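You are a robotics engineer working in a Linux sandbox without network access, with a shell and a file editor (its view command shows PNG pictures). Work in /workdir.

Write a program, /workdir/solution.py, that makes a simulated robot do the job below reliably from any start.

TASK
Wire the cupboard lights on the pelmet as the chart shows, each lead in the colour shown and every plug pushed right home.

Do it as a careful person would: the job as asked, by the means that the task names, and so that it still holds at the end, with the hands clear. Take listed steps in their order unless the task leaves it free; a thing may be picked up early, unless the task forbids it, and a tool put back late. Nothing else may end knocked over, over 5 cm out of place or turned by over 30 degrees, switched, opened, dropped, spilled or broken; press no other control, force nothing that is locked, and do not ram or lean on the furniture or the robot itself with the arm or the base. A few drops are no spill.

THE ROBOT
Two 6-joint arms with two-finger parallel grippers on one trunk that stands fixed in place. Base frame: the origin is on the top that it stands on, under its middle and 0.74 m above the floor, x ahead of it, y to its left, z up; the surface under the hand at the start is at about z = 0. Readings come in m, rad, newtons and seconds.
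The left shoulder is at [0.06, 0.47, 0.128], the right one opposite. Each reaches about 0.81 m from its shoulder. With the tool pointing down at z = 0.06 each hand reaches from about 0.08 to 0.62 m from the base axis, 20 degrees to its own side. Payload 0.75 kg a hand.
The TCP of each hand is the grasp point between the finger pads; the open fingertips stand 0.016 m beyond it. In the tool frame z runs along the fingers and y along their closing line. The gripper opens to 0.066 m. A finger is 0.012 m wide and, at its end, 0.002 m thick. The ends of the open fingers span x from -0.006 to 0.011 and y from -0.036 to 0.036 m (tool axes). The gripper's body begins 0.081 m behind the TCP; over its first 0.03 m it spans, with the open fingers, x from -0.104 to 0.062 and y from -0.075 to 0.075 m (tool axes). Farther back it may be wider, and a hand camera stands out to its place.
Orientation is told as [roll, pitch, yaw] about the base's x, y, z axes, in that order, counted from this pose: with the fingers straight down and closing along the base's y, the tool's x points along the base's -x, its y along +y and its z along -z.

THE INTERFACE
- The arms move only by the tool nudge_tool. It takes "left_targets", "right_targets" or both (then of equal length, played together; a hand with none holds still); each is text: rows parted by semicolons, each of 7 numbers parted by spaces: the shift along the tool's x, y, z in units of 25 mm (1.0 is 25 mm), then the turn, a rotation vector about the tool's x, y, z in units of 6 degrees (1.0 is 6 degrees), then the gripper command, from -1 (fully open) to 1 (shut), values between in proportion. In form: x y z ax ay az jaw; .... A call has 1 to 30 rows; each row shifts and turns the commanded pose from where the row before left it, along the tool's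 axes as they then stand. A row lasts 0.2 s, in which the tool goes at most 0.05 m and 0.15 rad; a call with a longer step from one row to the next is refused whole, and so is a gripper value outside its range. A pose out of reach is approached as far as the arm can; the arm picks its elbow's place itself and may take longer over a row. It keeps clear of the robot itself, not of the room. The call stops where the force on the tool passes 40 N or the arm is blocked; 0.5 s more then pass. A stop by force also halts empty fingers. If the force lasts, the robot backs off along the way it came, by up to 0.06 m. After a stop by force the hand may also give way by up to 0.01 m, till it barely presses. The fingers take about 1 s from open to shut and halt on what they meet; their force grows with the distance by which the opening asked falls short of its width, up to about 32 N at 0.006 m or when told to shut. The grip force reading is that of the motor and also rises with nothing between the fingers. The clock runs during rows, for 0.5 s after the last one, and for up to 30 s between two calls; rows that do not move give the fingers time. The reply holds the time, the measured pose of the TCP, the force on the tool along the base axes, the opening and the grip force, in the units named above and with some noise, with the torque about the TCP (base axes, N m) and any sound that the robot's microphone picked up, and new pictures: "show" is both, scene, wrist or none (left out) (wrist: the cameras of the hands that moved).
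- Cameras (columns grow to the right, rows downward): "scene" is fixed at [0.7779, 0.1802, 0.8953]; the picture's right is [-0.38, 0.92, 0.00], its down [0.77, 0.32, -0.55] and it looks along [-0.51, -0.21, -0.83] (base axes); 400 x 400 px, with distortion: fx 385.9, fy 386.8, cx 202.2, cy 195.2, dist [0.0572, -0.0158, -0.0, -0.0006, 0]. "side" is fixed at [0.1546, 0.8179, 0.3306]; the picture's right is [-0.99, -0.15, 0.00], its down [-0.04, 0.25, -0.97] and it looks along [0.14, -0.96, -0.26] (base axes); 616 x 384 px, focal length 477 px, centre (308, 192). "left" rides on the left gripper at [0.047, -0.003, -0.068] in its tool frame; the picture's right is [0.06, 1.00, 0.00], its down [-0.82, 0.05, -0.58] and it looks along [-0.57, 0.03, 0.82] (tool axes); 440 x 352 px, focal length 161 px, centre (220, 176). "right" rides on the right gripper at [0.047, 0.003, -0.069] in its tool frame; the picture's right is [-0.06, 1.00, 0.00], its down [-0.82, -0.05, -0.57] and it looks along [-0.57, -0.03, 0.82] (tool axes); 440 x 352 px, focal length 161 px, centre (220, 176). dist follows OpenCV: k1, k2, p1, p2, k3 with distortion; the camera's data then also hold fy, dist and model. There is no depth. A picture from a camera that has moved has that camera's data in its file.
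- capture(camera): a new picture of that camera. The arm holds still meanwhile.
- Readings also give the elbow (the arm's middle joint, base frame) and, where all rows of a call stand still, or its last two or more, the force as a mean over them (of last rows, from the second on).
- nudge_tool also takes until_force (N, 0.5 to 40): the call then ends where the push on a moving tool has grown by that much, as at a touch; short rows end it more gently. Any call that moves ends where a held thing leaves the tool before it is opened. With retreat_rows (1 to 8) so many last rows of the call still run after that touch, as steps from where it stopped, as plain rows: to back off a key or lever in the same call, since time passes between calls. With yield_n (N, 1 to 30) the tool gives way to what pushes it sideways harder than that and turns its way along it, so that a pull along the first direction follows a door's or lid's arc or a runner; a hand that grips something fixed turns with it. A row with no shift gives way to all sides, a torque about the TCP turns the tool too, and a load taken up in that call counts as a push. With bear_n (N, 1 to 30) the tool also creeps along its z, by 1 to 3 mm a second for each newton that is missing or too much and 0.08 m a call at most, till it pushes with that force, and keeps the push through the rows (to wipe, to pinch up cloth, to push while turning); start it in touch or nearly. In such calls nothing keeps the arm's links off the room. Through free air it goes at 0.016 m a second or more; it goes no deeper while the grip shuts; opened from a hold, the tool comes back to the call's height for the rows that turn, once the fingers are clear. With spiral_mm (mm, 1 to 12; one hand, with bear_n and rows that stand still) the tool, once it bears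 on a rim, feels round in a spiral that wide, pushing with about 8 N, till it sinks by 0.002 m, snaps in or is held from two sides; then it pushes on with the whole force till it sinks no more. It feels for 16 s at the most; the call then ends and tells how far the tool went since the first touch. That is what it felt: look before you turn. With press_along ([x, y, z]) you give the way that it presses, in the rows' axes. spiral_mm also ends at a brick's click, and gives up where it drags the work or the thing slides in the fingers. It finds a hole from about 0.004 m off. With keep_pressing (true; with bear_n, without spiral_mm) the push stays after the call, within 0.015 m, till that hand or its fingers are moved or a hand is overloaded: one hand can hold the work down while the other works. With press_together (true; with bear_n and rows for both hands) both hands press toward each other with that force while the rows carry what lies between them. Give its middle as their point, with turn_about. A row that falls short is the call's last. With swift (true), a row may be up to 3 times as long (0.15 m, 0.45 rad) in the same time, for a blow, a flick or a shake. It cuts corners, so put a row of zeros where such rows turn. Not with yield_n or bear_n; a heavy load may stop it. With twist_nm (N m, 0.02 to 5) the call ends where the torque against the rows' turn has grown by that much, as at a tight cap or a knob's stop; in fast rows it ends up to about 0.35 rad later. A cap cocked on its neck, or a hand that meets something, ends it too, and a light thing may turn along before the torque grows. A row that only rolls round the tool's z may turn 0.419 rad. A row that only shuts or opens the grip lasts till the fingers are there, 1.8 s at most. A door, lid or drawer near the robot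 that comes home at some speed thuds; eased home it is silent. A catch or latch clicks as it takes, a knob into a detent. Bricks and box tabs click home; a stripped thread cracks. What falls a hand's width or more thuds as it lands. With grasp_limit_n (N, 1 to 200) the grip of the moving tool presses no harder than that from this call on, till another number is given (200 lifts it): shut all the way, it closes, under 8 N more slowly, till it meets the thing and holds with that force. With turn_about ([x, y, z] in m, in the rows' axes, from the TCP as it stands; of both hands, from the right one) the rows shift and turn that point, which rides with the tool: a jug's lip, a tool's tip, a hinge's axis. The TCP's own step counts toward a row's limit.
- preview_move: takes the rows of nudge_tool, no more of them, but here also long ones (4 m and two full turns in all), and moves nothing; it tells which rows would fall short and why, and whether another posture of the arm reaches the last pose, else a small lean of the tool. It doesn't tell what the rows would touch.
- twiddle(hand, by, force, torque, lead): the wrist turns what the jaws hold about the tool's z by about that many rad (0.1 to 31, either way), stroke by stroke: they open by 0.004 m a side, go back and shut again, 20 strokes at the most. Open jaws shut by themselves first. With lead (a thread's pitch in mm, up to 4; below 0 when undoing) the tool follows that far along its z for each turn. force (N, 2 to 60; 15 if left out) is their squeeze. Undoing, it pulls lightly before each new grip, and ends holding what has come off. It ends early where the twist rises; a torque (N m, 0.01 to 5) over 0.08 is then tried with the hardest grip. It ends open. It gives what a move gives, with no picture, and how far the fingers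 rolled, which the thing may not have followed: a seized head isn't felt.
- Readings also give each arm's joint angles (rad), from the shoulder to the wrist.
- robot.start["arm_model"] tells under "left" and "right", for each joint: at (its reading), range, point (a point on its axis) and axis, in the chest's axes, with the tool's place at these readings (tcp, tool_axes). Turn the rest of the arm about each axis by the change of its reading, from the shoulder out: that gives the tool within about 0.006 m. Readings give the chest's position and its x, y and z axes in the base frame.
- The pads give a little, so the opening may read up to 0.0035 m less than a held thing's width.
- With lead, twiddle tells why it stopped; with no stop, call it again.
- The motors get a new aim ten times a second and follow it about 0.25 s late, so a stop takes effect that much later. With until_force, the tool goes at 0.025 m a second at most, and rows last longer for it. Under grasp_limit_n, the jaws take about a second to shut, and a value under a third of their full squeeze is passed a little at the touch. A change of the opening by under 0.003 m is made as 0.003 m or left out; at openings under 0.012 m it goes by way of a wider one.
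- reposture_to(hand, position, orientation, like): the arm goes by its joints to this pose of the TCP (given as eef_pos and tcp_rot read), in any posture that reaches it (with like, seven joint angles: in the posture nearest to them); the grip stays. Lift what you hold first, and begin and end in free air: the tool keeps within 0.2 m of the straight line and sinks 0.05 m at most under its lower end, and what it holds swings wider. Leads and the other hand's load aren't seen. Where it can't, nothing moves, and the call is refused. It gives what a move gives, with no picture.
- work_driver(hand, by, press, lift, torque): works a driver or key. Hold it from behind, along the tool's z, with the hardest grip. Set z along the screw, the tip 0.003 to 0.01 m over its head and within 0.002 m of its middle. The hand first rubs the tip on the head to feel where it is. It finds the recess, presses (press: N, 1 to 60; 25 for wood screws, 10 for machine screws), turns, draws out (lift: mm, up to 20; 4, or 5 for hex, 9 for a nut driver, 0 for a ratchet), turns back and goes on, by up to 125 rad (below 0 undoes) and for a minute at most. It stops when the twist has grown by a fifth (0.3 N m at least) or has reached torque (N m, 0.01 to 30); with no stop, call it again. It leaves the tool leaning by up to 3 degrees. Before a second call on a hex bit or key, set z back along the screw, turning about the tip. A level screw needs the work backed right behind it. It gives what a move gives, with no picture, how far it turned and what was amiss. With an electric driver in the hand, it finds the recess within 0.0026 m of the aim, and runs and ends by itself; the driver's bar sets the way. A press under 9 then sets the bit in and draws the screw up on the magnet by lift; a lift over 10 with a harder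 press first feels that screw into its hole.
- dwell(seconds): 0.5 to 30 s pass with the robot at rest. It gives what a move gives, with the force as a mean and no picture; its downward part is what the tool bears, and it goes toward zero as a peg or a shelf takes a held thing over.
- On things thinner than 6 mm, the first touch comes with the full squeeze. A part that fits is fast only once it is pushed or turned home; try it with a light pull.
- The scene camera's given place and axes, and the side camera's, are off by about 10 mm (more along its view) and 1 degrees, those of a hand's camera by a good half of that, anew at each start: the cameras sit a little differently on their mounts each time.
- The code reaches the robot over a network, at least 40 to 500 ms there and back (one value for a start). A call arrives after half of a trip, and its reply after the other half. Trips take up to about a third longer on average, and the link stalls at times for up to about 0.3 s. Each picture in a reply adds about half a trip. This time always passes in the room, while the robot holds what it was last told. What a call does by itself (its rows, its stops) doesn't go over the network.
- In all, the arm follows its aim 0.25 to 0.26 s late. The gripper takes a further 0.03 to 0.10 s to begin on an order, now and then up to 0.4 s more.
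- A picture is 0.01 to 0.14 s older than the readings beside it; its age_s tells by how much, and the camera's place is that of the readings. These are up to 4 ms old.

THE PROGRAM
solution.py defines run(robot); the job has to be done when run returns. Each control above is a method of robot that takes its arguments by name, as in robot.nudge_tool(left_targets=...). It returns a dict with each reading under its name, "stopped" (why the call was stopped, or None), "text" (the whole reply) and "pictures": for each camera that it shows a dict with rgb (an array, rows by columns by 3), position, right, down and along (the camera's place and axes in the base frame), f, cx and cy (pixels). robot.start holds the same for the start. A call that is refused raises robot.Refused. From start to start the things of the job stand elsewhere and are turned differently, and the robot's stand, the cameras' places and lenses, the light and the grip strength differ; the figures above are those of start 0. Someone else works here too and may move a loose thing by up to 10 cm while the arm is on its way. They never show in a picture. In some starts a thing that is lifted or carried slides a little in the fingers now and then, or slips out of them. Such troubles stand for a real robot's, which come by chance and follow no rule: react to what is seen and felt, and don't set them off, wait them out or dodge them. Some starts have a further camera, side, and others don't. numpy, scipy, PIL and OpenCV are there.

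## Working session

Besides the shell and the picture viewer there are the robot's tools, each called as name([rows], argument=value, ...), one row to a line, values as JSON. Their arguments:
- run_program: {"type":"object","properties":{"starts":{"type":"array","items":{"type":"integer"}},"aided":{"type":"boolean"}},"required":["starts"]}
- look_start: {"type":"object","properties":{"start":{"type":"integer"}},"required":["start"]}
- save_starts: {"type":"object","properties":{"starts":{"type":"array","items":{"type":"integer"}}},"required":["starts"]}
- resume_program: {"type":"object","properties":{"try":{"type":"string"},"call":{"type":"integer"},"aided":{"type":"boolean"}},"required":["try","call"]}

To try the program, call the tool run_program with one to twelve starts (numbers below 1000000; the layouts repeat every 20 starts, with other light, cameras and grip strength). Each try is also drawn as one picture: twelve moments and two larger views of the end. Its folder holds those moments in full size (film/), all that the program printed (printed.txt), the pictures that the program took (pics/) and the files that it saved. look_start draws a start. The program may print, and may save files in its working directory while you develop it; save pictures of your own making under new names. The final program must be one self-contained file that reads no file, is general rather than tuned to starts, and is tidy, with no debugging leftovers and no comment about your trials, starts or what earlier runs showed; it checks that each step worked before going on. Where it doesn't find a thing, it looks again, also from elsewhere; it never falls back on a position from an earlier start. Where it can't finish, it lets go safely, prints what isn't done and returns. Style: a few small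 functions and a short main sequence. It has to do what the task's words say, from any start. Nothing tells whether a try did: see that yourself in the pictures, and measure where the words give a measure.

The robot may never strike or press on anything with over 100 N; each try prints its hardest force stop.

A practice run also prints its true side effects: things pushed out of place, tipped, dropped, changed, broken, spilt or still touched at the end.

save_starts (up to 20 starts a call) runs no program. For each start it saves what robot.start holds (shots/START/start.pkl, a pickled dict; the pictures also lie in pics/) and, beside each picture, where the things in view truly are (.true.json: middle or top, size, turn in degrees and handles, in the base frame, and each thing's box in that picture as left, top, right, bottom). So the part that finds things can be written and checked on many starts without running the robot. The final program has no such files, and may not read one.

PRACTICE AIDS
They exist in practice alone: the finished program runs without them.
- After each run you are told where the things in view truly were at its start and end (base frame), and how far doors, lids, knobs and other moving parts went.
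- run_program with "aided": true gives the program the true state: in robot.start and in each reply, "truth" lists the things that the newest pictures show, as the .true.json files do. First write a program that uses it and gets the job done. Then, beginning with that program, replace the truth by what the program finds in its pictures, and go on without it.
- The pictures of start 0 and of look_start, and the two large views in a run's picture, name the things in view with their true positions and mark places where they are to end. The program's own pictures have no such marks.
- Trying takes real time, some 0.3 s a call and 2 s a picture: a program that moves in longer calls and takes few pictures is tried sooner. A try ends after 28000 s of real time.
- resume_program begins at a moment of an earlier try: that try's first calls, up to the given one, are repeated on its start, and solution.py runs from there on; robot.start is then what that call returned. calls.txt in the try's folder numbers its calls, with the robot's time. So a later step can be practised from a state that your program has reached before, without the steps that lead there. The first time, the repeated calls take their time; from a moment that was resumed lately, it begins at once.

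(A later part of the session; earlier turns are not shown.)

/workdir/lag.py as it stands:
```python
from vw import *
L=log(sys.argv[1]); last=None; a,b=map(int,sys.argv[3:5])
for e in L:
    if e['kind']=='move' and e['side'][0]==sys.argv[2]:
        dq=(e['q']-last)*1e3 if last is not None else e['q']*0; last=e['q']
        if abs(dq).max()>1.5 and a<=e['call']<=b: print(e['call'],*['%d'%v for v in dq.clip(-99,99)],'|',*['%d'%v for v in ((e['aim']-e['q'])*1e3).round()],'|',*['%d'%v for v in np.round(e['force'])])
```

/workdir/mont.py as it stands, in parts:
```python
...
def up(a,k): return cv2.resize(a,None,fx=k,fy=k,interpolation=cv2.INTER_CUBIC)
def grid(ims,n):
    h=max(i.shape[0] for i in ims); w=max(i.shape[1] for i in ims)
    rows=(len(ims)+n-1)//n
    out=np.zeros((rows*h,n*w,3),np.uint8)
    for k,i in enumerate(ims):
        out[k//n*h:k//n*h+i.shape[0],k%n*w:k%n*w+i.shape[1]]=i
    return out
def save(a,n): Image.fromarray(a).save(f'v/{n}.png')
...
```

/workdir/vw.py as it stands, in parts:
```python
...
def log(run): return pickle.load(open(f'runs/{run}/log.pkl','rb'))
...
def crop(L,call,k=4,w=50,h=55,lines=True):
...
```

```bash
cd /workdir && cp -r src src_018 && python sm.py 018_start{0,1,2,3,5,7,13,18} | sed -E 's/ T1\.[0-9]//; s/ E(-?[0-9.]+),-?[01],-?[01] / E\1 /g' | cut -c1-250
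```

```text
== 018_start0

42 w(413,-362,-18)>9r0 E4.1 P23:14! R0.8,-0.5,-0.7
75 w(398,-412,-42)>13r0 c0.60 E3.9 P23:15! R1.8,-0.4,-1.5
108 w(390,-157,-6)>8r0 w12.4 E3.2 P23:14! R0.7,-0.6,-0.3
142 w(388,-212,-6)>10r0 E3.5 P18:14! R1.0,-0.3,-0.7
174 r(380,73,18)>6r0 E2.9 P13:9! R0.1,-0.6,0.0
205 r(361,121,30)>2l0 E2.3,-1,-2 P27:10! R0.4,-0.7,-1.4
239 b(380,230,-12)>3l0 E2.4 P7:2 E3.1 P23:14! R0.8,-0.1,-0.2
282 b(391,171,42)>4l0 E2.5,-2,-1 P18:18! R4.7,-0.3,-0.7
315 r(367,215,60)>1l0 c0.60 E2.4 P18:10! R0.5,0.2,-0.5
347 r(310,330,60)>0l0 c0.54 E3.3 P18:9! R-0.2,-0.4,-0.4
379 w(352,-70,0)>7r0 E0.6 P23:13! R-0.3,0.2,-0.1
412 w(344,-9,12)>5r5 E3.2 P18:14! R0.2,-0.2,-0.4
446 b(351,-261,-30)>11r0 c0.35 E1.8 P18:13! R-0.3,-0.7,-0.3
478 b(330,-307,-24)>12r0 c0.31 E4.4 P23:15! R0.8,-0.6,-0.8
== 018_start1

42 r(305,336,30)>1l0 E2.5 P18:11! R1.3,-0.5,-1.1
75 r(279,380,24)>0l0 E3.1 P23:11! R1.2,-0.6,-1.1
108 w(296,-167,6)>10r0 E3.7,-1,-2 P23:15! R1.3,-0.5,-1.2
143 w(291,-110,12)>8r0 E4.4 P18:15! R1.2,-0.5,-1.1
176 r(286,140,-30)>2l0 c0.48 E2.5 P18:11! R1.3,-0.3,-1.0
208 r(264,91,-18)>6l0 c0.51 E1.1,-2,1 P13:10! R1.3,-0.6,-0.0
240 w(265,-329,-18)>9r0 c0.32 E3.5 P18:14! R1.1,-0.7,-0.4
274 w(247,-379,-60)>13r0 c0.60 E3.5 P23:14! R1.3,-1.0,-0.2
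307 w(284,-46,12)>7r0 E2.3 P18:14! R1.0,-0.3,-1.0
339 w(275,8,6)>5l0 E1.9 P27:12 [363 stopped in row 3 (left hand): the force on th]
380 w(259,-4,24)>5l0 E3.3 P23:14! R1.7,-0.7,-1.6
413 b(225,-268,-6)>12r0 c0.43 E3.2 P23:14! R1.2,-0.4,-0.5
446 b(245,-193,18)>11r0 c0.58 E3.7 P27:14! R1.4,-0.6,-0.6 <482 nothing found> <498 nothing found>
514 b(221,229,12)>4l0 E3.8 P23:10 [536 stopped in row 5 (left hand): the force on th]
553 b(212,259,48)>3l0 E2.1 P23:14! R1.6,-0.5,-1.6
588 b(292,216,54)>4l0 E2.0 P23:14! R1.2,-0.4,-0.8
== 018_start2

42 w(427,-115,6)>10r0 c0.59 E3.9 P23:14! R0.7,-0.4,-0.6
75 w(422,-59,6)>8r0 E4.3 P23:15! R1.1,-0.6,-1.2
110 r(408,440,-12)>0l0 H0.84:0,-0,0,-0° E3.3 P23:11! R0.8,-0.6,-0.4
143 r(406,384,48)>1l0 T0.9 H0.87:3,-0,0,-0° E3.1 P7:3 E0.3 P7:0 E-0.0,-1,-4 P7:-0 E2.3 P7:3 E-1.2,-1,-7 P7:-1 E2.0,-1,3 P7:2 [202 the plug doesn't go in]
219 r(371,415,48)>1l0 H0.79:1,0,0,3° H0.78:-0,0,0,7° E4.3 P23:13! R3.3,0.1,-1.2
252 r(410,200,-6)>2l0 c0.60 H0.84:0,-0,0,1° E2.0 P7:3 E-0.8 P7:-1 E0.3,-1,-2 P7:0 E1.3 P7:2 H0.83:0,0,-0,1° E-0.6,-2,-6 P7:-1 H0.84:-1,0,0,0° E2.0,-1,2 P7:3 [311 the plug doesn't go in]
328 r(399,145,-6)>6l0 c0.54 E0.9,-1,-5 P7:1 E2.0 P13:9! R-0.3,-0.5,-0.2
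367 r(359,199,6)>2l0 c0.58 E2.8 P23:10! R0.9,-0.6,-0.7
400 w(389,10,12)>7l5 E2.0 P23:14! R1.2,-1.1,-0.2
435 w(375,66,12)>5l0 E3.0 P23:14! R1.0,-0.7,-1.0
469 b(326,-122,-6)>11r0 c0.48 w13.0 E1.4,3,-1 P7:1 E0.9,-0,-2 P31:10! R-3.8,-1.5,-1.5
513 b(316,-182,-12)>12r0 c0.22 E3.5 P23:15! R0.8,-1.0,-0.9
546 w(316,-281,-18)>9r0 c0.40 E3.3 P23:15! R1.1,-0.8,-0.9
579 w(305,-329,-72)>13r0 T0.9 c0.39 E4.0 P23:15! R1.3,-1.3,-0.7
612 b(304,221,-18)>3l0 E3.5 P23:13! R0.5,-0.5,-0.6
646 b(290,167,-36)>4l0 c0.48 E1.8 P18:13! R0.4,-0.5,-0.5
== 018_start3

42 r(426,124,0)>2l0 E3.3 P23:12! R1.5,-0.4,0.5
75 r(424,65,-12)>6l10 E2.5 P18:10! R0.8,-0.4,-0.4
107 b(417,236,12)>4l0 E1.7,-1,-2 P7:2 E1.9 P23:10 [138 stopped in row 4 (left hand): the force on th]
155 w(417,-421,6)>13r0 E4.1 P27:15! R1.5,-0.4,-1.2
189 w(413,-362,-18)>9r0 [197 something is in the fingers' way]
209 w(415,-362,-18)>9r0 c0.60 [215 stopped in row 8 (right hand): the force on t]
227 b(395,284,6)>3l0 E2.3 P18:15! R1.6,-0.3,-1.3
260 b(365,243,54)>4l0 E3.3 P27:14! R1.3,-0.4,-1.0
294 b(370,-263,18)>12r0 E3.8 P23:14! R1.2,-1.2,-1.0
329 b(352,-212,18)>11r0 E2.9 P31:14! R1.0,-0.8,-0.2
366 w(369,-101,0)>8r0 E3.2 P23:14! R0.5,-0.5,-0.5
400 w(370,-157,0)>10r0 E4.5 P18:13! R0.0,-0.3,-0.7
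434 w(352,-10,12)>7r0 E1.2 P23:14! R0.6,-0.2,-0.7
469 w(344,46,12)>5l0 E1.1 P18:14! R0.7,-0.2,-1.1
501 r(326,323,12)>1l0 E2.6 P7:3 E-0.4 P7:-0 E2.0 P7:3 E1.0 P7:2 E-1.3,-1,-4 P7:-0 E-0.7 P7:-1 [560 the plug doesn't go in]
577 r(320,378,42)>0l0 E3.1 P7:3 E-0.7 P7:-1 E0.3,-1,-2 P7:1 E2.3,-0,2 P7:3 E-1.5,-1,-6 P7:-1 E2.6,0,2 P23:9! R0.3,-0.1,1.1
651 r(367,266,-12)>1l0 E2.8 P18:9! R0.1,-0.4,-0.6
683 w(415,-362,-18)>9r0 [690 stopped in row 8 (right hand): the force on t]
702 w(411,-362,-24)>9r0 [709 stopped in row 8 (right hand): the force on t]
== 018_start5

42 w(311,29,-6)>5l0 E3.3 P18:15! R1.2,0.2,-0.4
74 w(309,-29,-6)>7r0 E1.7,2,0 P7:2 E2.6 P18:15! R1.0,-0.3,-1.1
115 w(295,-66,-6)>8r0 E1.6 P18:14! R0.7,-0.3,-0.9
149 w(286,-122,-6)>10r0 E3.4 P23:14! R0.9,-0.3,-1.4
182 w(295,-345,-24)>9r0 E3.4,-1,-2 P23:15! R2.0,-0.5,-1.3
215 w(271,-392,-60)>13r0 c0.56 E4.2 P23:15! R2.5,-0.7,-1.4
248 r(250,306,6)>1l0 E3.2 P18:11! R1.5,-0.5,-0.5
280 r(245,364,30)>0l0 E3.0 P23:10! R1.3,-0.2,-0.7
313 b(247,259,0)>3l0 E2.9 P23:14! R1.1,-0.3,-0.6
346 b(292,176,18)>4l0 E2.5 P18:13! R0.5,-0.5,-0.6
378 b(171,-184,6)>12r0 c0.53 E3.5 P23:14! R1.3,-0.6,-1.2
412 b(171,-130,6)>11r0 c0.51 [420 something is in the fingers' way]
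432 b(175,-128,54)>11r0 w12.3 E3.2 P18:13! R-0.1,-0.6,0.7 <466 nothing found> <482 nothing found> <498 nothing found>
== 018_start7

42 w(429,-49,12)>7r0 E4.2 P23:15! R1.2,-0.4,-0.7
77 w(415,6,12)>5l0 E2.2 P7:3 E2.1 P27:8 [107 stopped in row 5 (left hand): the force on th]
124 w(360,30,36)>5l0 E2.2 P7:3 E1.8 P23:7 [153 stopped in row 5 (left hand): the force on th]
170 w(427,-155,12)>10r0 E1.9 P23:15! R1.2,-0.7,-1.0
205 w(409,-100,18)>8r0 E3.8 P18:13! R-0.0,-1.0,-0.8
237 w(443,-78,6)>9r0 T0.8 w7.7 [245 the plug isn't in the fingers]
257 w(436,-174,0)>13r0 T0.8 c-0.46 [260 the plug isn't there]
271 b(406,-251,0)>12r0 c0.42 E4.0 P27:15! R1.0,-0.7,-1.1
305 b(404,-198,-12)>11r0 c0.44 E3.4 P23:14! R1.1,-0.9,-0.8
340 b(389,177,24)>4l0 E1.9 P7:3 E1.1 P27:14! R0.3,-0.7,-0.1
382 b(362,229,36)>3l0 [390 something is in the fingers' way]
402 b(365,231,42)>3l0 E2.5 P31:15! R1.2,-0.4,-1.0
439 r(374,326,24)>1l0 E3.4 P23:11! R1.3,-0.5,-1.2
472 r(352,378,30)>0l0 E3.4 P18:10! R1.3,-0.5,-1.1
506 r(345,103,12)>2l0 c0.59 E2.7 P27:10! R1.6,-0.6,-1.8
540 r(340,57,-18)>6l10 c0.45 E1.6 P7:3 E0.7 P7:2 E-1.5,-4,-3 P7:-1 E1.1 P7:2 E-0.9,-5,-3 P7:-1 E0.3,-5,2 P7:0 [599 the plug doesn't go in]
616 w(383,-7,0)>5l0 H1.20:6,-0,0,1° E0.5 P7:3 E-2.0,-6,-1 P7:-2 E0.2,-2,-3 P7:0 H1.27:2,-0,0,7° E3.2,-2,1 P31:20! R7.4,-1.7,-0.3
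677 w(325,-329,-30)>9r0 c0.50 E1.4 P18:14! R0.8,-0.8,-1.1
709 r(351,-1,-30)>6r5 c0.14 [712 the plug isn't there]
== 018_start13

42 r(421,116,6)>6l10 E2.8 P18:11! R0.7,-0.8,-0.4
74 r(420,172,24)>2l0 E2.9 P23:11! R1.5,-0.2,-0.2
109 b(416,240,6)>4l0 E3.6 P23:14! R1.2,-0.3,-0.9
143 b(413,291,36)>3l0 E3.7 P18:14! R0.9,-0.8,-0.8
175 w(403,11,-18)>5l0 c0.59 E-0.7 P23:12! R-1.1,-0.9,0.0
209 w(385,-42,-18)>7r0 E1.5,3,-0 P18:16! R1.2,-0.3,-0.9
242 r(372,355,-30)>0l0 E2.3 P7:3 E2.6 P18:8! R-1.4,-0.9,1.0
282 r(341,306,-24)>1l0 E3.1 P18:10! R0.7,-0.8,-0.5
315 w(340,-88,-18)>8r0 E2.8 P23:16! R1.8,-0.4,-1.3
348 w(323,-139,-18)>10r0 E4.1 P18:15! R1.6,-0.2,-1.3
381 b(326,-240,6)>12r0 c0.54 E3.4 P23:14! R0.8,-0.1,-0.1
416 b(321,-182,18)>11r0 c0.56 E3.4 P23:15! R1.4,0.1,-1.1
450 w(275,-286,-6)>9r0 H1.08:5,0,0,1° E3.7 P27:15! R1.7,0.2,-1.3
485 w(268,-345,-78)>13r0 c0.48 E4.6 P18:14! R1.5,-0.8,-1.8
== 018_start18

42 r(420,145,12)>6l10 E2.5 P18:11! R0.6,-0.4,-0.6
75 r(408,203,12)>2l0 E3.1 P23:11! R1.3,-1.1,-1.0
108 r(410,361,-30)>0l0 E3.0 P23:10! R0.9,-0.1,-0.3
141 r(386,300,0)>1l0 E2.9 P18:9! R0.2,-0.5,-0.2
173 w(389,4,18)>7r0 E-0.3,3,0 P7:1 E0.1,3,0 P7:1 E0.5,4,-2 P7:1 E0.7,4,2 P7:1 E-0.3,4,-3 P7:0 E0.4,3,3 P7:1 [232 the plug doesn't go in]
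```

```bash
cd /workdir && cat > mp.py <<'EOF'
from mont import *
import glob
ims=[]
for a in sys.argv[1:]:
    run,call,*y=a.split(':'); fs=sorted(glob.glob(f'runs/{run}/map*.jpg'),key=lambda f:int(f.split('map')[1][:-4]))
    f=[f for f in fs if int(f.split('map')[1][:-4])<=int(call)][-1]
    im=cv2.imread(f)[...,::-1]
    if y: c=int((620-int(y[0]))/1.25); im=up(im[40:370,max(c-150,0):max(c-150,0)+300],1.3)
    else: im=im[40:370,90:-90]
    im=np.ascontiguousarray(im); cv2.putText(im,a,(3,14),0,0.5,(255,255,0),1); ims.append(im)
save(grid(ims,3 if y else 1),'a')
EOF
python mp.py 018_start5:466:150 018_start1:482:200 018_start7:237:-150 018_start3:189:-350 018_start18:173:50 018_start7:709:30; grep -E "^(466|482) " runs/018_start5/notes.txt | cut -c1-200;  grep -E "^(482|514) blue" runs/018_start1/notes.txt | cut -c1-200; grep -E "^237 white" runs/018_start7/notes.txt | cut -c1-330
```

```text
466 red 229,84:0.96 251,574:0.69 238,563:0.63 255,591:0.39 240,135:0.36 176,151:0.35 {} []
466 NOTE nothing found
482 red 229,84:0.85 244,566:0.74 252,581:0.52 212,608:0.50 250,609:0.36 {} []
482 NOTE nothing found
482 blue 221,231:0.89 328,565:0.79 210,258:0.69 336,580:0.49 144,244:0.39 79,245:0.38 85,185:0.37 {} []
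514 blue 328,565:0.79 221,229:0.72 338,583:0.66 211,256:0.65 89,185:0.45 146,244:0.39 311,559:0.36 {(1, 3): 0.09} [(1, 3)]
237 white 379,-2:0.94 324,-328:0.77 68,-126:0.72 66,-146:0.68 295,-376:0.64 44,-385:0.62 440,-174:0.50 294,-114:0.44 309,-105:0.40 442,-78:0.38 {(0, 9): 0.52, (1, 4): 2.04, (6, 9): 0.44, (10, 0): 1.79, (10, 6): 0.34} [(1, 4), (6, 9), (10, 0)]
```

View /workdir/v/a.png

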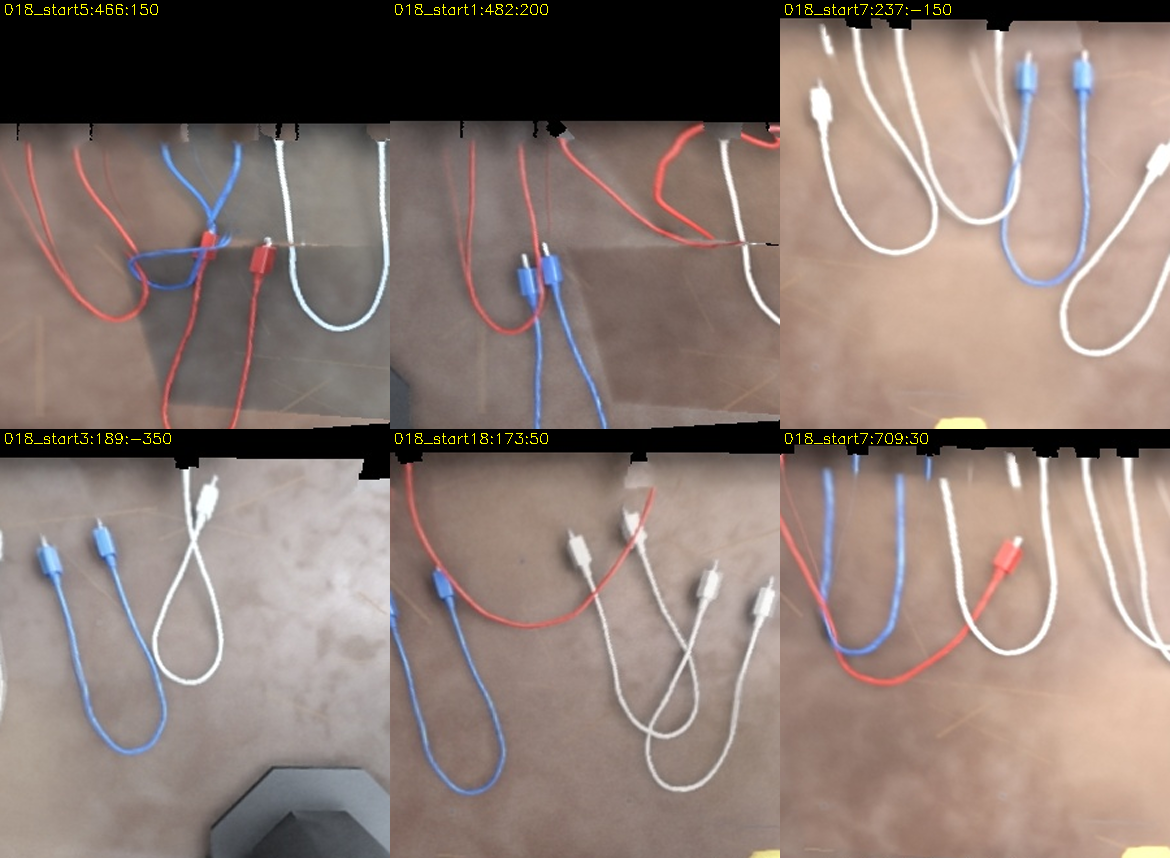

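```bash
cd /workdir && python - <<'EOF'
from vw import *
ims=[]
for run,cs in (('018_start18',(176,186,225)),('018_start7',(385,543,553)),('018_start5',(415,)),('018_start2',(472,)),('018_start3',(192,)),('018_start7',(240,619,640))):
    L=log(run); F=[e['call'] for e in L if e['kind']=='fit']
    ims+=[crop(L,min(F,key=lambda c:abs(c-x)),2,72,72) for x in cs]
save(grid(ims,4),'a')
EOF
python lag.py 018_start18 r 226 242; python lag.py 018_start1 l 355 363;  python lag.py 018_start7 l 100 107
```

```text
226 -1 -1 0 2 0 -1 | -13 -38 -13 -4 -3 -1 | 0 3 -5
227 -2 2 -1 -2 -6 1 | -15 -7 -18 -1 3 -3 | -7 -7 0
228 -3 4 -12 2 2 -6 | -17 -9 -13 -4 1 3 | -1 1 1
229 -3 9 -17 3 1 -5 | -25 -7 -15 -7 -1 8 | -8 -8 -1
230 -2 17 -39 13 44 -22 | -77 -6 -22 -18 -2 0 | -17 -8 2
231 1 0 3 0 -5 4 | -7 -24 -9 -6 2 -2 | 3 7 -1
232 26 -37 66 -15 -17 36 | 5 -38 -3 -4 -4 7 | 8 11 -2
233 -2 -2 8 -5 -8 2 | -4 -21 -17 1 7 0 | 1 2 -1
234 42 -49 84 -15 -18 66 | 4 -36 -1 -3 -8 -3 | 6 11 -1
235 8 -37 -78 20 99 -56 | -5 -48 -19 -3 8 4 | 4 6 -10
236 99 3 -22 -24 78 99 | 63 -18 -13 10 4 11 | 7 -7 -7
237 36 67 99 -20 -99 95 | 32 -4 1 5 -5 -1 | 6 1 3
238 -5 0 1 0 0 -2 | 5 -25 -8 2 0 5 | 2 0 -3
239 -1 0 -2 4 3 0 | 7 -25 -5 -3 -3 5 | 0 -4 -2
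240 2 -65 -17 2 85 -3 | 37 -38 -19 12 6 -3 | 6 1 -7
241 -14 -24 -53 0 84 -19 | 52 -46 -22 19 4 -18 | 8 1 -10
242 -99 -99 99 96 16 -46 | -42 -322 76 142 181 -230 | 2 2 -7
355 -4 7 -20 -2 -2 7 | -7 -5 -13 -8 -1 4 | -4 7 1
356 -3 1 17 -7 -4 8 | -8 -6 -11 0 4 -4 | 1 -2 2
357 -7 3 -15 6 0 -4 | -12 -2 -27 -7 3 0 | -6 8 0
358 -8 5 -7 7 1 -21 | -60 -11 -20 -26 6 16 | -9 2 -4
359 -8 5 -10 2 -1 -2 | -99 -13 -18 -36 -1 11 | -13 -3 -3
360 -3 2 -5 5 3 -13 | -104 -12 -33 -45 -15 -2 | -22 8 0
361 -2 0 0 2 -1 -10 | -104 -12 -42 -53 -25 -8 | -27 17 -2
362 0 1 -2 0 2 -2 | -104 -14 -49 -57 -36 -18 | -31 22 -2
363 0 0 0 0 3 -5 | -105 -15 -56 -61 -49 -25 | -2 4 -1
100 -3 5 -3 0 1 0 | -5 -6 -17 2 0 -5 | -5 7 1
101 -6 11 -19 2 0 -3 | -8 -3 -21 -1 0 -1 | -8 9 0
102 -2 2 -2 -2 -6 3 | -60 -14 -4 -21 -9 -3 | -6 -5 5
103 -3 1 -2 1 -5 -11 | -100 -11 -17 -29 -6 1 | -18 5 0
104 0 6 -12 0 9 -7 | -102 -14 -22 -31 -22 -8 | -26 12 -1
105 -1 1 -4 2 1 -5 | -102 -15 -30 -37 -32 -15 | -31 16 0
106 0 -1 1 1 -1 -3 | -102 -13 -40 -41 -38 -21 | -27 9 6
107 -2 -2 3 2 0 -6 | -99 -13 -48 -46 -46 -24 | -4 6 0
```

View /workdir/v/a.png

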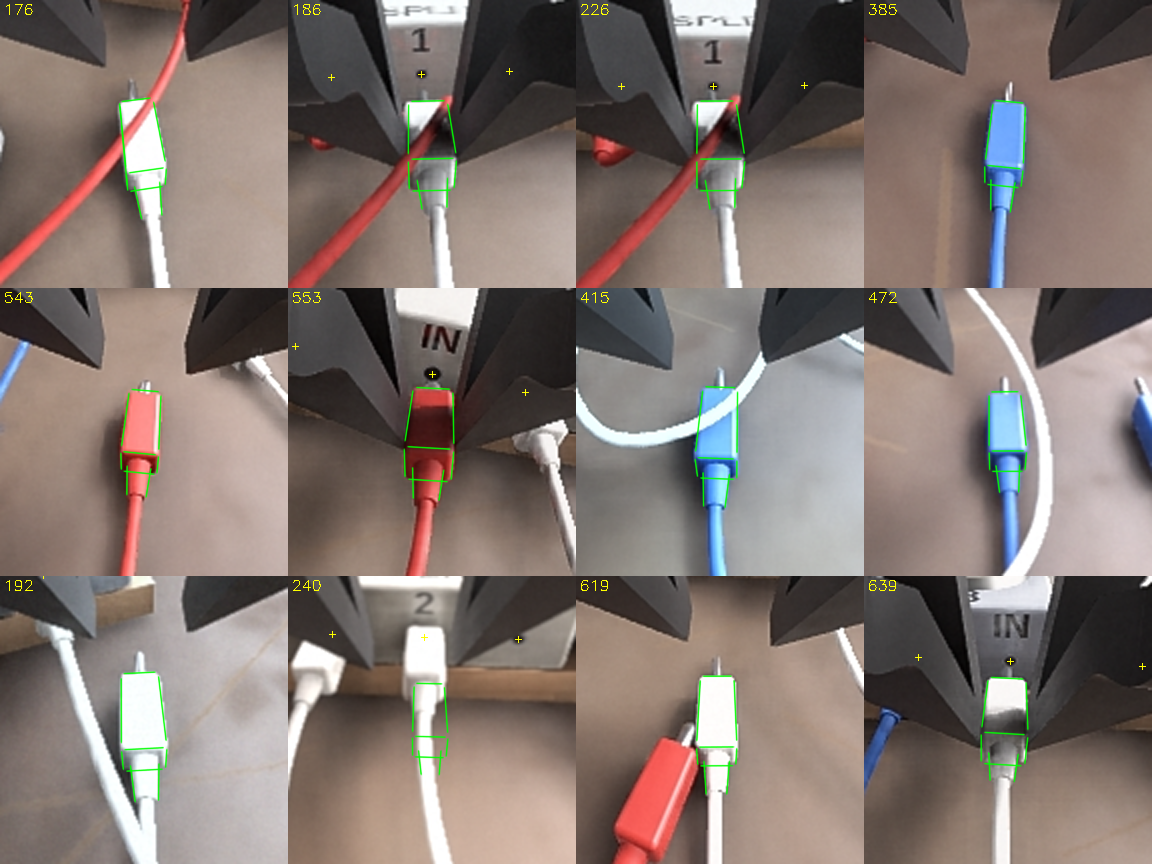

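```bash
cd /workdir && awk '$1>=384 && $1<=390' runs/018_start7/notes.txt | cut -c1-100; python lag.py 018_start7 l 385 390; python - <<'EOF'
from vw import *
import re,collections
for s in (0,3,7,13):
    L={e['call']:e for e in log(f'018_start{s}') if e['kind']=='move'}; o=''
    for l in open(f'runs/018_start{s}/notes.txt'):
        w=l.replace('[',' ').replace(']',' ').split()
        if w and w[0]=='STEP': o+='\n%d %s%s%s'%(s,w[1][0],w[6],w[7][0])
        if len(w)>2 and w[1]=='press' and len(o.split('\n')[-1])<80: f=L[int(w[0])]['force']; o+=' %.0f(%.0f,%.0f)'%(float(w[3]),-f[0],abs(f[1]))+('!' if w[-1]=='True' else '')
    print('\n'.join([x for x in o.split('\n') if len(x)>12][:9]))
EOF
```

```text
385 fit table 1.35 [-2.5 -1.7 -0. ] [ 0.1 -0.2 -1.8] at [0.361 0.226 0.006] 
385 tint 0.73
387    err [ 3.653 -6.242  4.446]
388    err [ 3.553 -6.151  9.247]
389    err [ 3.479 -5.337  9.351]
390    err [ 3.396 -4.519  8.942]
390 SETBACK something is in the fingers' way
386 6 54 24 -20 -73 16 | -6 17 0 -3 -3 -10 | 0 -1 3
387 0 22 -16 -4 -9 1 | -9 21 -8 2 6 -11 | -2 0 5
388 0 0 1 0 -1 -11 | -11 36 11 3 7 0 | 0 -3 19
389 0 -1 2 -3 0 -1 | -14 41 14 6 6 2 | -2 0 23
390 0 0 2 -2 0 4 | -15 47 17 9 6 -3 | -3 -2 27
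0 w9r 8(6,1) 9(17,2) 11(26,4) 14(22,2)!
0 w13r 6(8,0) 9(9,1) 12(18,1) 15(14,2)!
0 w8r 6(4,4) 9(15,1) 11(21,3) 14(27,7)!
0 w10r 8(9,1) 11(15,0) 14(23,0)!
0 r6r 4(10,2) 9(12,4)!
0 r2l 5(9,1) 6(20,2) 7(28,6) 7(32,10) 10(32,8)!
0 b3l 2(12,2) 5(10,1) 8(14,2) 10(24,7) 14(24,8)!
0 b4l 11(5,2) 15(13,3) 18(26,13)!
0 r1l 4(17,7) 5(22,6) 10(26,1)!
3 r2l 5(14,4) 6(15,1) 7(26,3) 12(25,0)!
3 r6l 5(14,6) 6(18,4) 10(21,9)!
3 b4l 2(12,0) 5(10,3) 8(18,1) 9(28,12) 10(32,15)
3 w13r 6(9,0) 9(12,1) 11(20,1) 14(22,1) 15(29,2)!
3 b3l 6(9,3) 10(15,1) 15(20,1)!
3 b4l 4(9,0) 8(14,3) 10(18,1) 10(24,6) 14(27,10)!
3 b12r 6(10,2) 9(15,1) 11(19,3) 14(19,4)!
3 b11r 4(10,1) 7(15,0) 8(23,0) 9(27,2) 10(29,2) 14(31,6)!
3 w8r 6(10,4) 8(20,3) 11(18,3) 14(26,9)!
7 w7r 6(12,6) 10(20,7) 11(24,9) 15(26,12)!
7 w5l 3(8,2) 4(6,5) 7(18,5) 8(26,12) 8(31,16) 8(27,9)
7 w5l 3(10,3) 4(6,4) 7(17,3) 7(25,10) 7(25,6)
7 w10r 5(6,1) 9(14,0) 11(21,1) 15(23,0)!
7 w8r 8(10,4) 9(19,3) 13(19,6)!
7 b12r 6(16,6) 9(18,1) 10(27,2) 10(32,2) 15(26,4)!
7 b11r 6(10,2) 9(12,2) 11(23,0) 14(22,0)!
7 b4l 3(9,0) 5(3,7) 7(14,3) 9(23,6) 10(29,12) 14(32,14)!
7 b3l 5(7,1) 8(12,6) 9(22,1) 11(25,2) 11(30,6) 15(30,8)!
13 r6l 5(16,7) 6(22,11) 11(21,8)!
13 r2l 5(9,0) 6(16,0) 7(25,1) 11(23,2)!
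13 b4l 5(8,3) 9(16,4) 10(23,7) 14(23,4)!
13 b3l 8(7,1) 9(18,2) 14(22,1)!
13 w5l 5(8,2) 7(23,10) 8(28,15) 12(30,17)!
13 w7r 6(8,2) 12(13,0) 16(22,8)!
13 r0l 3(9,1) 4(15,2) 6(18,0) 8(20,1)!
13 r1l 5(10,0) 7(11,3) 10(18,1)!
13 w8r 6(11,3) 10(18,3) 13(21,5) 16(29,14)!
```

```bash
cd /workdir && ls && wc -l src/*.py && cat src/a_base.py
```

```text
an1.py
an2.py
ba.py
build.py
cal012.pkl
explib.py
kin.py
lag.py
mont.py
mp.py
off.py
pics
runs
shots
sm.py
solution.py
src
src_018
start0
t.py
v
vw.py
  142 src/a_base.py
  100 src/b_calib.py
  109 src/c_map.py
   50 src/d_fit.py
  139 src/e_arm.py
  280 src/f_job.py
   73 src/z_dev.py
  893 total
import itertools

import cv2
import numpy as np
from scipy import ndimage, optimize
from scipy.spatial.transform import Rotation

MM = 0.001
DEG = np.pi / 180

# Sockets along the pelmet from its middle (left is positive) and their height over the table.
SOCKET_Y = MM * np.array([312, 246, 210, 144, 81, 45, -6, -42, -78, -114, -165, -201, -264, -345])
SOCKET_Z = 34 * MM
# The chart: colour and the two sockets of each lead, the sockets counted from the left.
CHART = [("red", 0, 1), ("blue", 3, 4), ("red", 2, 6), ("white", 5, 7), ("white", 8, 10), ("blue", 11, 12),
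         ("white", 9, 13)]

# A plug's frame is in the middle of its body, with x along the pin.
BODY = MM * np.array([13, 6.5, 6.5])
PIN = {"red": 10 * MM, "blue": 14 * MM, "white": 14 * MM}
TAIL = 23 * MM
CABLE = 0.385

# Corners of a shape round a finger, in the tool frame with y from the pad.
FINGER = MM * np.array([[10, -1.5, 17], [-3, -1.5, 17], [-45, -1.5, -70], [-45, 50, -70], [35, 50, -60],
                        [25, 45, -25]])


def frame(shift=(0, 0, 0), turn=(0, 0, 0)):
    """A 4 x 4 pose from a shift and a rotation vector."""
    pose = np.eye(4)
    pose[:3, :3] = cv2.Rodrigues(np.array(turn, float))[0]
    pose[:3, 3] = shift
    return pose


def hand(place, yaw=0.0, pitch=0.0, roll=0.0):
    """A tool pose; the pitch leans the fingers forward from straight down."""
    return frame(place, (0, 0, yaw)) @ frame(turn=(roll, 0, 0)) @ frame(turn=(0, np.pi - pitch, 0))


def raised(pose, height):
    return frame((0, 0, height)) @ pose


def turn_of(pose):
    return Rotation.from_matrix(pose[:3, :3]).as_rotvec()


def apply(pose, points):
    return np.asarray(points, float) @ pose[:3, :3].T + pose[:3, 3]


def sample(image, places):
    """Values of an image at (column, row) places, interpolated; NaN outside."""
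    flat = np.reshape(places, (-1, 2)).astype(np.float32)
    padded = np.resize(flat, (len(flat) // 1024 + 1, 1024, 2))
    values = cv2.remap(image, padded, None, cv2.INTER_LINEAR, borderValue=[np.nan] * 3)
    values = values.reshape(-1, *image.shape[2:])[:len(flat)]
    return values.reshape(np.shape(places)[:-1] + image.shape[2:])


def peaks(score, size, least):
    """Index rows of the local maxima of an array, the highest first."""
    found = np.argwhere((score == ndimage.maximum_filter(score, size)) & (score > least))
    return found[np.argsort(-score[tuple(found.T)])]


def slope(function, x, step=1e-5):
    """Value and Jacobian of a vector function."""
    value = function(x)
    return value, np.array([(function(x + d) - value) / step for d in step * np.eye(len(x))]).T


def seat(pelmet, socket, roll=0.0):
    """The pose of a plug that is home in a socket."""
    return pelmet @ frame((-BODY[0], SOCKET_Y[socket], SOCKET_Z), (roll, 0, 0))


class Chain:
    """The kinematics of one arm."""
    JOINTS = [0, 1, 3, 4, 5, 6]

    def __init__(self, start, side):
        model, chest = start["arm_model"][side], np.array(start["chest position"])
        self.home = np.array(model["at"])[self.JOINTS]
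        self.limits = np.array(model["range"])[self.JOINTS]
        self.points = np.array(model["point"])[self.JOINTS] + chest
        self.axes = np.array(model["axis"])[self.JOINTS]
        self.axes /= np.linalg.norm(self.axes, axis=1, keepdims=True)
        axes = Rotation.from_matrix(np.array(model["tool_axes"]).T)
        self.tool = frame(model["tcp"] + chest, axes.as_rotvec())

    def forward(self, q):
        """The tool's pose and its Jacobian (shift, turn) at joint angles q."""
        pose, points, axes = np.eye(4), [], []
        for point, axis, angle in zip(self.points, self.axes, q - self.home):
            points.append(apply(pose, point))
            axes.append(pose[:3, :3] @ axis)
            link = frame(point, axis * angle)
            link[:3, 3] -= link[:3, :3] @ point
            pose = pose @ link
        pose = pose @ self.tool
        return pose, np.vstack([np.cross(axes, pose[:3, 3] - points).T, np.transpose(axes)])

    def pose(self, q):
        return self.forward(q)[0]

    def inverse(self, goal, q):
        """Joint angles near q that give the pose, or None."""
        for _ in range(40):
            pose, jacobian = self.forward(q)
            error = np.r_[goal[:3, 3] - pose[:3, 3], turn_of(goal @ np.linalg.inv(pose))]
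            if abs(error).max() < 1e-5:
                return q
            step = np.linalg.solve(jacobian.T @ jacobian + 1e-5 * np.eye(6), jacobian.T @ error)
            q = q + step * min(1, 0.4 / abs(step).max())
        return None


class View:
    """A hand camera's picture, with the camera's pose in the base frame."""

    def __init__(self, picture, pose, hand=None, opening=0.066):
        self.rgb = picture["rgb"].astype(np.float32)
        self.focal, self.centre = picture["f"], np.array([picture["cx"], picture["cy"]]) - 0.5
        self.pose, self.hand, self.opening, self.worth = pose, hand, opening, 1.0

    def project(self, points, pose=None):
        local = apply(np.linalg.inv(self.pose if pose is None else pose), points)
        return self.centre + self.focal * local[..., :2] / np.maximum(local[..., 2:], 5 * MM)

    def colours(self, points):
        return sample(self.rgb, self.project(points))

    def clear(self, shapes):
        """An image that is 1 where the fingers and these convex shapes leave the view free."""
        fingers = [apply(self.hand, (FINGER + [0, self.opening / 2, 0]) * [1, side, 1]) for side in (1, -1)]
        free = np.ones(self.rgb.shape[:2], np.float32)
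        for corners in fingers + shapes:
            cv2.fillConvexPoly(free, cv2.convexHull(self.project(corners).astype(np.int32)), 0)
        return free
```

```bash
cd /workdir && cat src/b_calib.py src/c_map.py
```

```text
def dark_dots(view, pelmet, margin):
    """Pixel places and contrasts of the round dark spots near the row of sockets."""
    cell = 0.6 * MM
    ys, zs = np.arange(-0.47, 0.47, cell), np.arange(-margin, margin, cell) + SOCKET_Z
    face = np.stack(np.broadcast_arrays(0.0, ys[None], zs[:, None]), -1)
    light = np.log(np.nan_to_num(view.colours(apply(pelmet, face)).mean(-1)) + 15)
    light = cv2.GaussianBlur(light, (0, 0), 1.6)
    ring = [np.roll(light, (round(8 * np.sin(a)), round(9 * np.cos(a))), (0, 1))
            for a in np.arange(16) * np.pi / 8]
    contrast = np.min(ring, 0) - light
    spot = cv2.GaussianBlur(light, (0, 0), 4) - cv2.GaussianBlur(light, (0, 0), 1.5)
    places, contrasts = [], []
    for row, column in peaks(spot[9:-9, 9:-9], 9, 0.01) + 9:
        if contrast[row, column] > max(0.05, 0.7 * np.std([r[row, column] for r in ring])):
            patch = spot[row - 4:row + 5, column - 4:column + 5]
            down, across = np.subtract(ndimage.center_of_mass(np.maximum(patch - 0.5 * patch[4, 4], 0)), 4)
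            places.append(face[row, column] + cell * np.array([0, across, down]))
            contrasts.append(contrast[row, column])
    return view.project(apply(pelmet, np.reshape(places, (-1, 3)))), np.array(contrasts)


def match_dots(expected, covariance, dots, contrasts):
    """Beam search for the likeliest pairs (expected point, dot); returns its score and pairs."""
    beam = [(0.0, expected.ravel(), covariance, [])]
    for i in range(len(expected)):
        rows, grown = slice(2 * i, 2 * i + 2), []
        for score, mean, cov, pairs in beam:
            grown.append((score, mean, cov, pairs))
            inverse, offsets = np.linalg.inv(cov[rows, rows]), dots - mean[rows]
            distances = np.sum(offsets @ inverse * offsets, 1)
            gain = cov[:, rows] @ inverse
            rest = cov - gain @ cov[rows]
            worth = np.log(400 * np.minimum(contrasts, 0.4) * np.linalg.det(inverse) ** 0.5) - distances / 2
            for k in np.flatnonzero(distances < 14):
                grown.append((score + worth[k], mean + gain @ offsets[k], rest, pairs + [(i, k)]))
        beam = sorted(grown, key=lambda entry: -entry[0])[:400]
    return beam[0][0], beam[0][3]


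class Calibration:
    """A Kalman filter on the sockets as seen by the hand cameras.

    Its state is the pelmet's x, y and yaw and, for each arm, six joint offsets and the camera's
    shift and turn on its mount. Each picture also gets a little joint play of its own.
    """
    ARM_SPREAD = np.r_[np.array([0.7, 0.7, 0.7, 2.5, 2.5, 3.5]) * DEG, [5 * MM] * 3, [0.8 * DEG] * 3]
    PLAY = np.array([0.08, 0.08, 0.08, 0.15, 0.15, 0.15]) * DEG

    def __init__(self):
        self.mean = np.r_[0.43, -0.03, 0.0, np.zeros(24)]
        self.cov = np.diag(np.r_[0.05, 0.05, 6 * DEG, self.ARM_SPREAD, self.ARM_SPREAD] ** 2)
        self.play = np.zeros(6)

    def pelmet(self, state=None):
        """The frame at the foot of the sockets' face, x into the boxes."""
        x, y, yaw = (self.mean if state is None else state)[:3]
        return frame((x, y, 0), (0, 0, yaw))

    def camera(self, arm, q, state):
        own = state[arm.slot:arm.slot + 12]
        return arm.chain.pose(q + own[:6] + state[27:]) @ frame(own[6:9], own[9:]) @ arm.mount

    def update(self, arm, q, picture, free):
        """Take in a picture. Returns its View and the sockets, among the free ones, found in it."""
        prior, cov = np.r_[self.mean, np.zeros(6)], np.diag(np.r_[np.zeros(27), self.PLAY ** 2])
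        cov[:27, :27] = self.cov
        view, state = View(picture, self.camera(arm, q, prior)), prior
        self.play = np.zeros(6)
        sockets = np.c_[np.zeros(14), SOCKET_Y, np.full(14, SOCKET_Z)]

        def pixels(x):
            return view.project(apply(self.pelmet(x), sockets), self.camera(arm, q, x)).ravel()

        for noise in (1.0, 0.2):
            value, jacobian = slope(pixels, state)
            expected = (value + jacobian @ (prior - state)).reshape(14, 2)
            spread = jacobian @ cov @ jacobian.T + noise ** 2 * np.eye(28)
            near = np.linalg.norm(apply(self.pelmet(state), sockets) - view.pose[:3, 3], axis=1)
            inside = np.all(abs(value.reshape(14, 2) - view.centre) < view.centre + 20, axis=1)
            shown = [i for i in np.argsort(near) if i in free and inside[i] and near[i] < 0.38]
            if not shown:
                return view, []
            rows = np.ravel([(2 * i, 2 * i + 1) for i in shown])
            margin = 12 * MM + 6 * spread[rows[1], rows[1]] ** 0.5 * near[shown[0]] / view.focal
            dots, contrasts = dark_dots(view, self.pelmet(state), min(margin, 0.07))
            score, pairs = match_dots(expected[shown], spread[np.ix_(rows, rows)], dots, contrasts)
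            if not pairs:
                return View(picture, self.camera(arm, q, prior)), []
            found, seen = [shown[i] for i, _ in pairs], dots[[k for _, k in pairs]].ravel()
            rows = np.ravel([(2 * i, 2 * i + 1) for i in found])
            for _ in range(3):
                value, jacobian = (part[rows] for part in slope(pixels, state))
                gain = cov @ jacobian.T @ np.linalg.inv(jacobian @ cov @ jacobian.T + noise ** 2 * np.eye(len(rows)))
                state = prior + gain @ (seen - value - jacobian @ (prior - state))
            view.pose = self.camera(arm, q, state)
        self.dbg = dict(score=score, found=found, seen=seen.reshape(-1, 2), dots=dots, res=(seen - pixels(state)[rows]).reshape(-1, 2), play=state[27:])  #D
        self.mean, self.play, self.cov = state[:27], state[27:], (cov - gain @ jacobian @ cov)[:27, :27]
        return view, found


def tints(change):
    """How red, blue and white a change of log colour is."""
    r, g, b = np.moveaxis(change, -1, 0)
    red, blue = r - (g + b) / 2, b - r
    white = np.minimum(r, g) - 1.5 * np.maximum(red, 0) - 1.5 * np.maximum(blue - 0.3, 0)
    blue = blue - 0.6 * np.clip(r, 0, 1) - 0.6 * np.maximum(b - g - 0.6, 0)
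    return {"red": np.tanh(1.2 * red), "blue": np.tanh(0.9 * blue), "white": np.tanh(2.2 * white)}


def direction(angle):
    return np.stack([np.cos(angle), np.sin(angle)], -1)


class TableMap:
    """The table in front of the pelmet from above: for each colour, where it stands out."""
    CELL = 1.25 * MM
    CORNER = np.array([0.0, -0.62])
    LEVEL = 5 * MM

    def __init__(self, views, pelmet, plugged):
        corners = (BODY + 2 * MM) * list(itertools.product((-1, 1), repeat=3))
        shapes = [apply(seat(pelmet, socket), corners) for socket in plugged]
        xs, ys = np.arange(0, 0.53, self.CELL), np.arange(0, 1.24, self.CELL)
        self.places = np.stack(np.broadcast_arrays(xs[None], ys[:, None]), -1) + self.CORNER
        points = np.dstack([self.places, np.full(self.places.shape[:2], self.LEVEL)])
        before = apply(np.linalg.inv(pelmet), points)[..., 0] < -6 * MM
        total, weights = 0, 1e-9
        self.rgb = 0  #D
        for view in views:
            pixels = view.project(points)
            seen = (sample(view.clear(shapes), pixels) > 0.99) & before
            light = np.log(np.nan_to_num(sample(view.rgb, pixels)) + 8)
            light = light[tuple(ndimage.distance_transform_edt(~seen, return_distances=False, return_indices=True))]
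            coarse = cv2.medianBlur(cv2.convertScaleAbs(light[::2, ::2], alpha=45), 23)
            ground = cv2.GaussianBlur(cv2.resize(coarse, light.shape[1::-1]) / 45, (0, 0), 4)
            weight = np.minimum(ndimage.distance_transform_edt(seen) / 12, 1) ** 2
            weight *= (0.25 / np.linalg.norm(points - view.pose[:3, 3], axis=-1)) ** 10
            weight *= view.worth / np.exp(4 * (ground.mean(-1) - np.median(np.log(view.rgb + 8))))
            total, weights = total + weight[..., None] * (light - ground), weights + weight
            self.rgb = self.rgb + weight[..., None] * np.exp(light)  #D
        self.rgb = self.rgb / weights[..., None]  #D
        self.seen = np.float32(weights > 1e-5)
        self.tint = {name: np.float32(tint) * self.seen for name, tint in tints(total / weights[..., None]).items()}

    def at(self, image, places):
        return np.nan_to_num(sample(image, (places - self.CORNER) / self.CELL))

    def plugs(self, colour):
        """The likely plugs of a colour on the table, as (x, y, heading, score), the best first."""
        tint = cv2.GaussianBlur(self.tint[colour], (0, 0), 1)
        centres = self.places[cv2.GaussianBlur(tint, (0, 0), 3) > 0.15]
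        best, heading = np.zeros(len(centres)), np.zeros(len(centres))
        for angle in np.arange(-180, 180, 6) * DEG:
            axes = MM * direction(np.array([angle, angle + np.pi / 2]))

            def probe(alongs, acrosses):
                offsets = np.array([[(a, b) for a in alongs] for b in acrosses]) @ axes
                return np.maximum(self.at(tint, centres[:, None, None] + offsets), 0)

            body = probe((-9, -3, 3, 9), (-4.2, 4.2)).reshape(-1, 8)
            tail = probe((-19, -24, -30, -36), (0,)).mean((1, 2))
            ahead = probe((33, 39), (0,)).min((1, 2))
            around = [probe((-8, 0, 8), (-13, 13)), probe((20, 25), (-5, 5)), probe((-22, -28), (-7.5, 7.5))]
            score = 0.5 * body.min(1) + 0.4 * body.mean(1) + 0.4 * np.minimum(tail, body.min(1)) - 0.25 * ahead
            score -= sum(0.3 * part.mean(2).min(1) + 0.15 * part.mean((1, 2)) for part in around)
            score /= 0.5 + 0.5 * body.max(1)
            heading[score > best] = angle
            best = np.maximum(best, score)
        found = []
        for k in np.argsort(-best)[:np.sum(best > 0.3)]:
            if all(np.linalg.norm(centres[k] - other[:2]) > 17 * MM for other in found):
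                found.append(np.r_[centres[k], heading[k], best[k]])
        return found[:10]

    def room(self, near):
        """A place close to a given one where a plug can lie with room for the fingers, as (x, y, heading)."""
        clutter = cv2.blur(np.max([*self.tint.values(), 1 - self.seen], 0).clip(0.15, 1), (50, 40))
        cost = clutter + 10 * np.sum((self.places - near) ** 2, -1)
        return np.r_[self.places.reshape(-1, 2)[cost.argmin()], 0]

    def follow(self, colour, plug):
        """Follow the cable from a plug. Returns rows (x, y, heading, merit) where it may end."""
        step, turns = 4 * MM, np.arange(-16, 17, 4) * DEG
        tint = cv2.GaussianBlur(self.tint[colour], (0, 0), 0.7)
        beam = np.array([[*(plug[:2] - TAIL * direction(plug[2])), plug[2] + np.pi + turn, 0] for turn in turns])
        ends = []
        for count in range(1, round(CABLE / step) + 10):
            bend = np.tile(turns, len(beam))
            beam = np.repeat(beam, len(turns), 0)
            beam[:, 2] += bend
            beam[:, :2] += step * direction(beam[:, 2])
            place, across = beam[:, :2], 6 * MM * direction(beam[:, 2] + np.pi / 2)
            ridge = self.at(tint, place) - np.maximum(np.minimum(self.at(tint, place + across), self.at(tint, place - across)), 0)
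            beam[:, 3] += np.tanh(5 * ridge) + 0.3 * (1 - self.at(self.seen, place)) - 6 * bend ** 2
            beam = beam[np.argsort(-beam[:, 3])]
            cells = np.round(beam[:, :3] / [2.5 * MM, 2.5 * MM, 10 * DEG]) @ [1e6, 1e3, 1]
            beam = beam[np.sort(np.unique(cells, return_index=True)[1])[:700]]
            merit = beam[:, 3] / count - 0.3 * ((count * step - CABLE) / 0.04) ** 2
            if count * step > CABLE - 0.04:
                ends.append(np.c_[beam[:, :3], merit])
        return np.vstack(ends)


def link(ends, plug, slack=8 * MM):
    """How well a followed cable arrives at a plug, from 0 to about 1."""
    off = np.linalg.norm(ends[:, :2] - plug[:2] + TAIL * direction(plug[2]), axis=1)
    return max(0, np.max(ends[:, 3] - 0.2 * (off / slack) ** 2 - (1 - np.cos(ends[:, 2] - plug[2]))))
```

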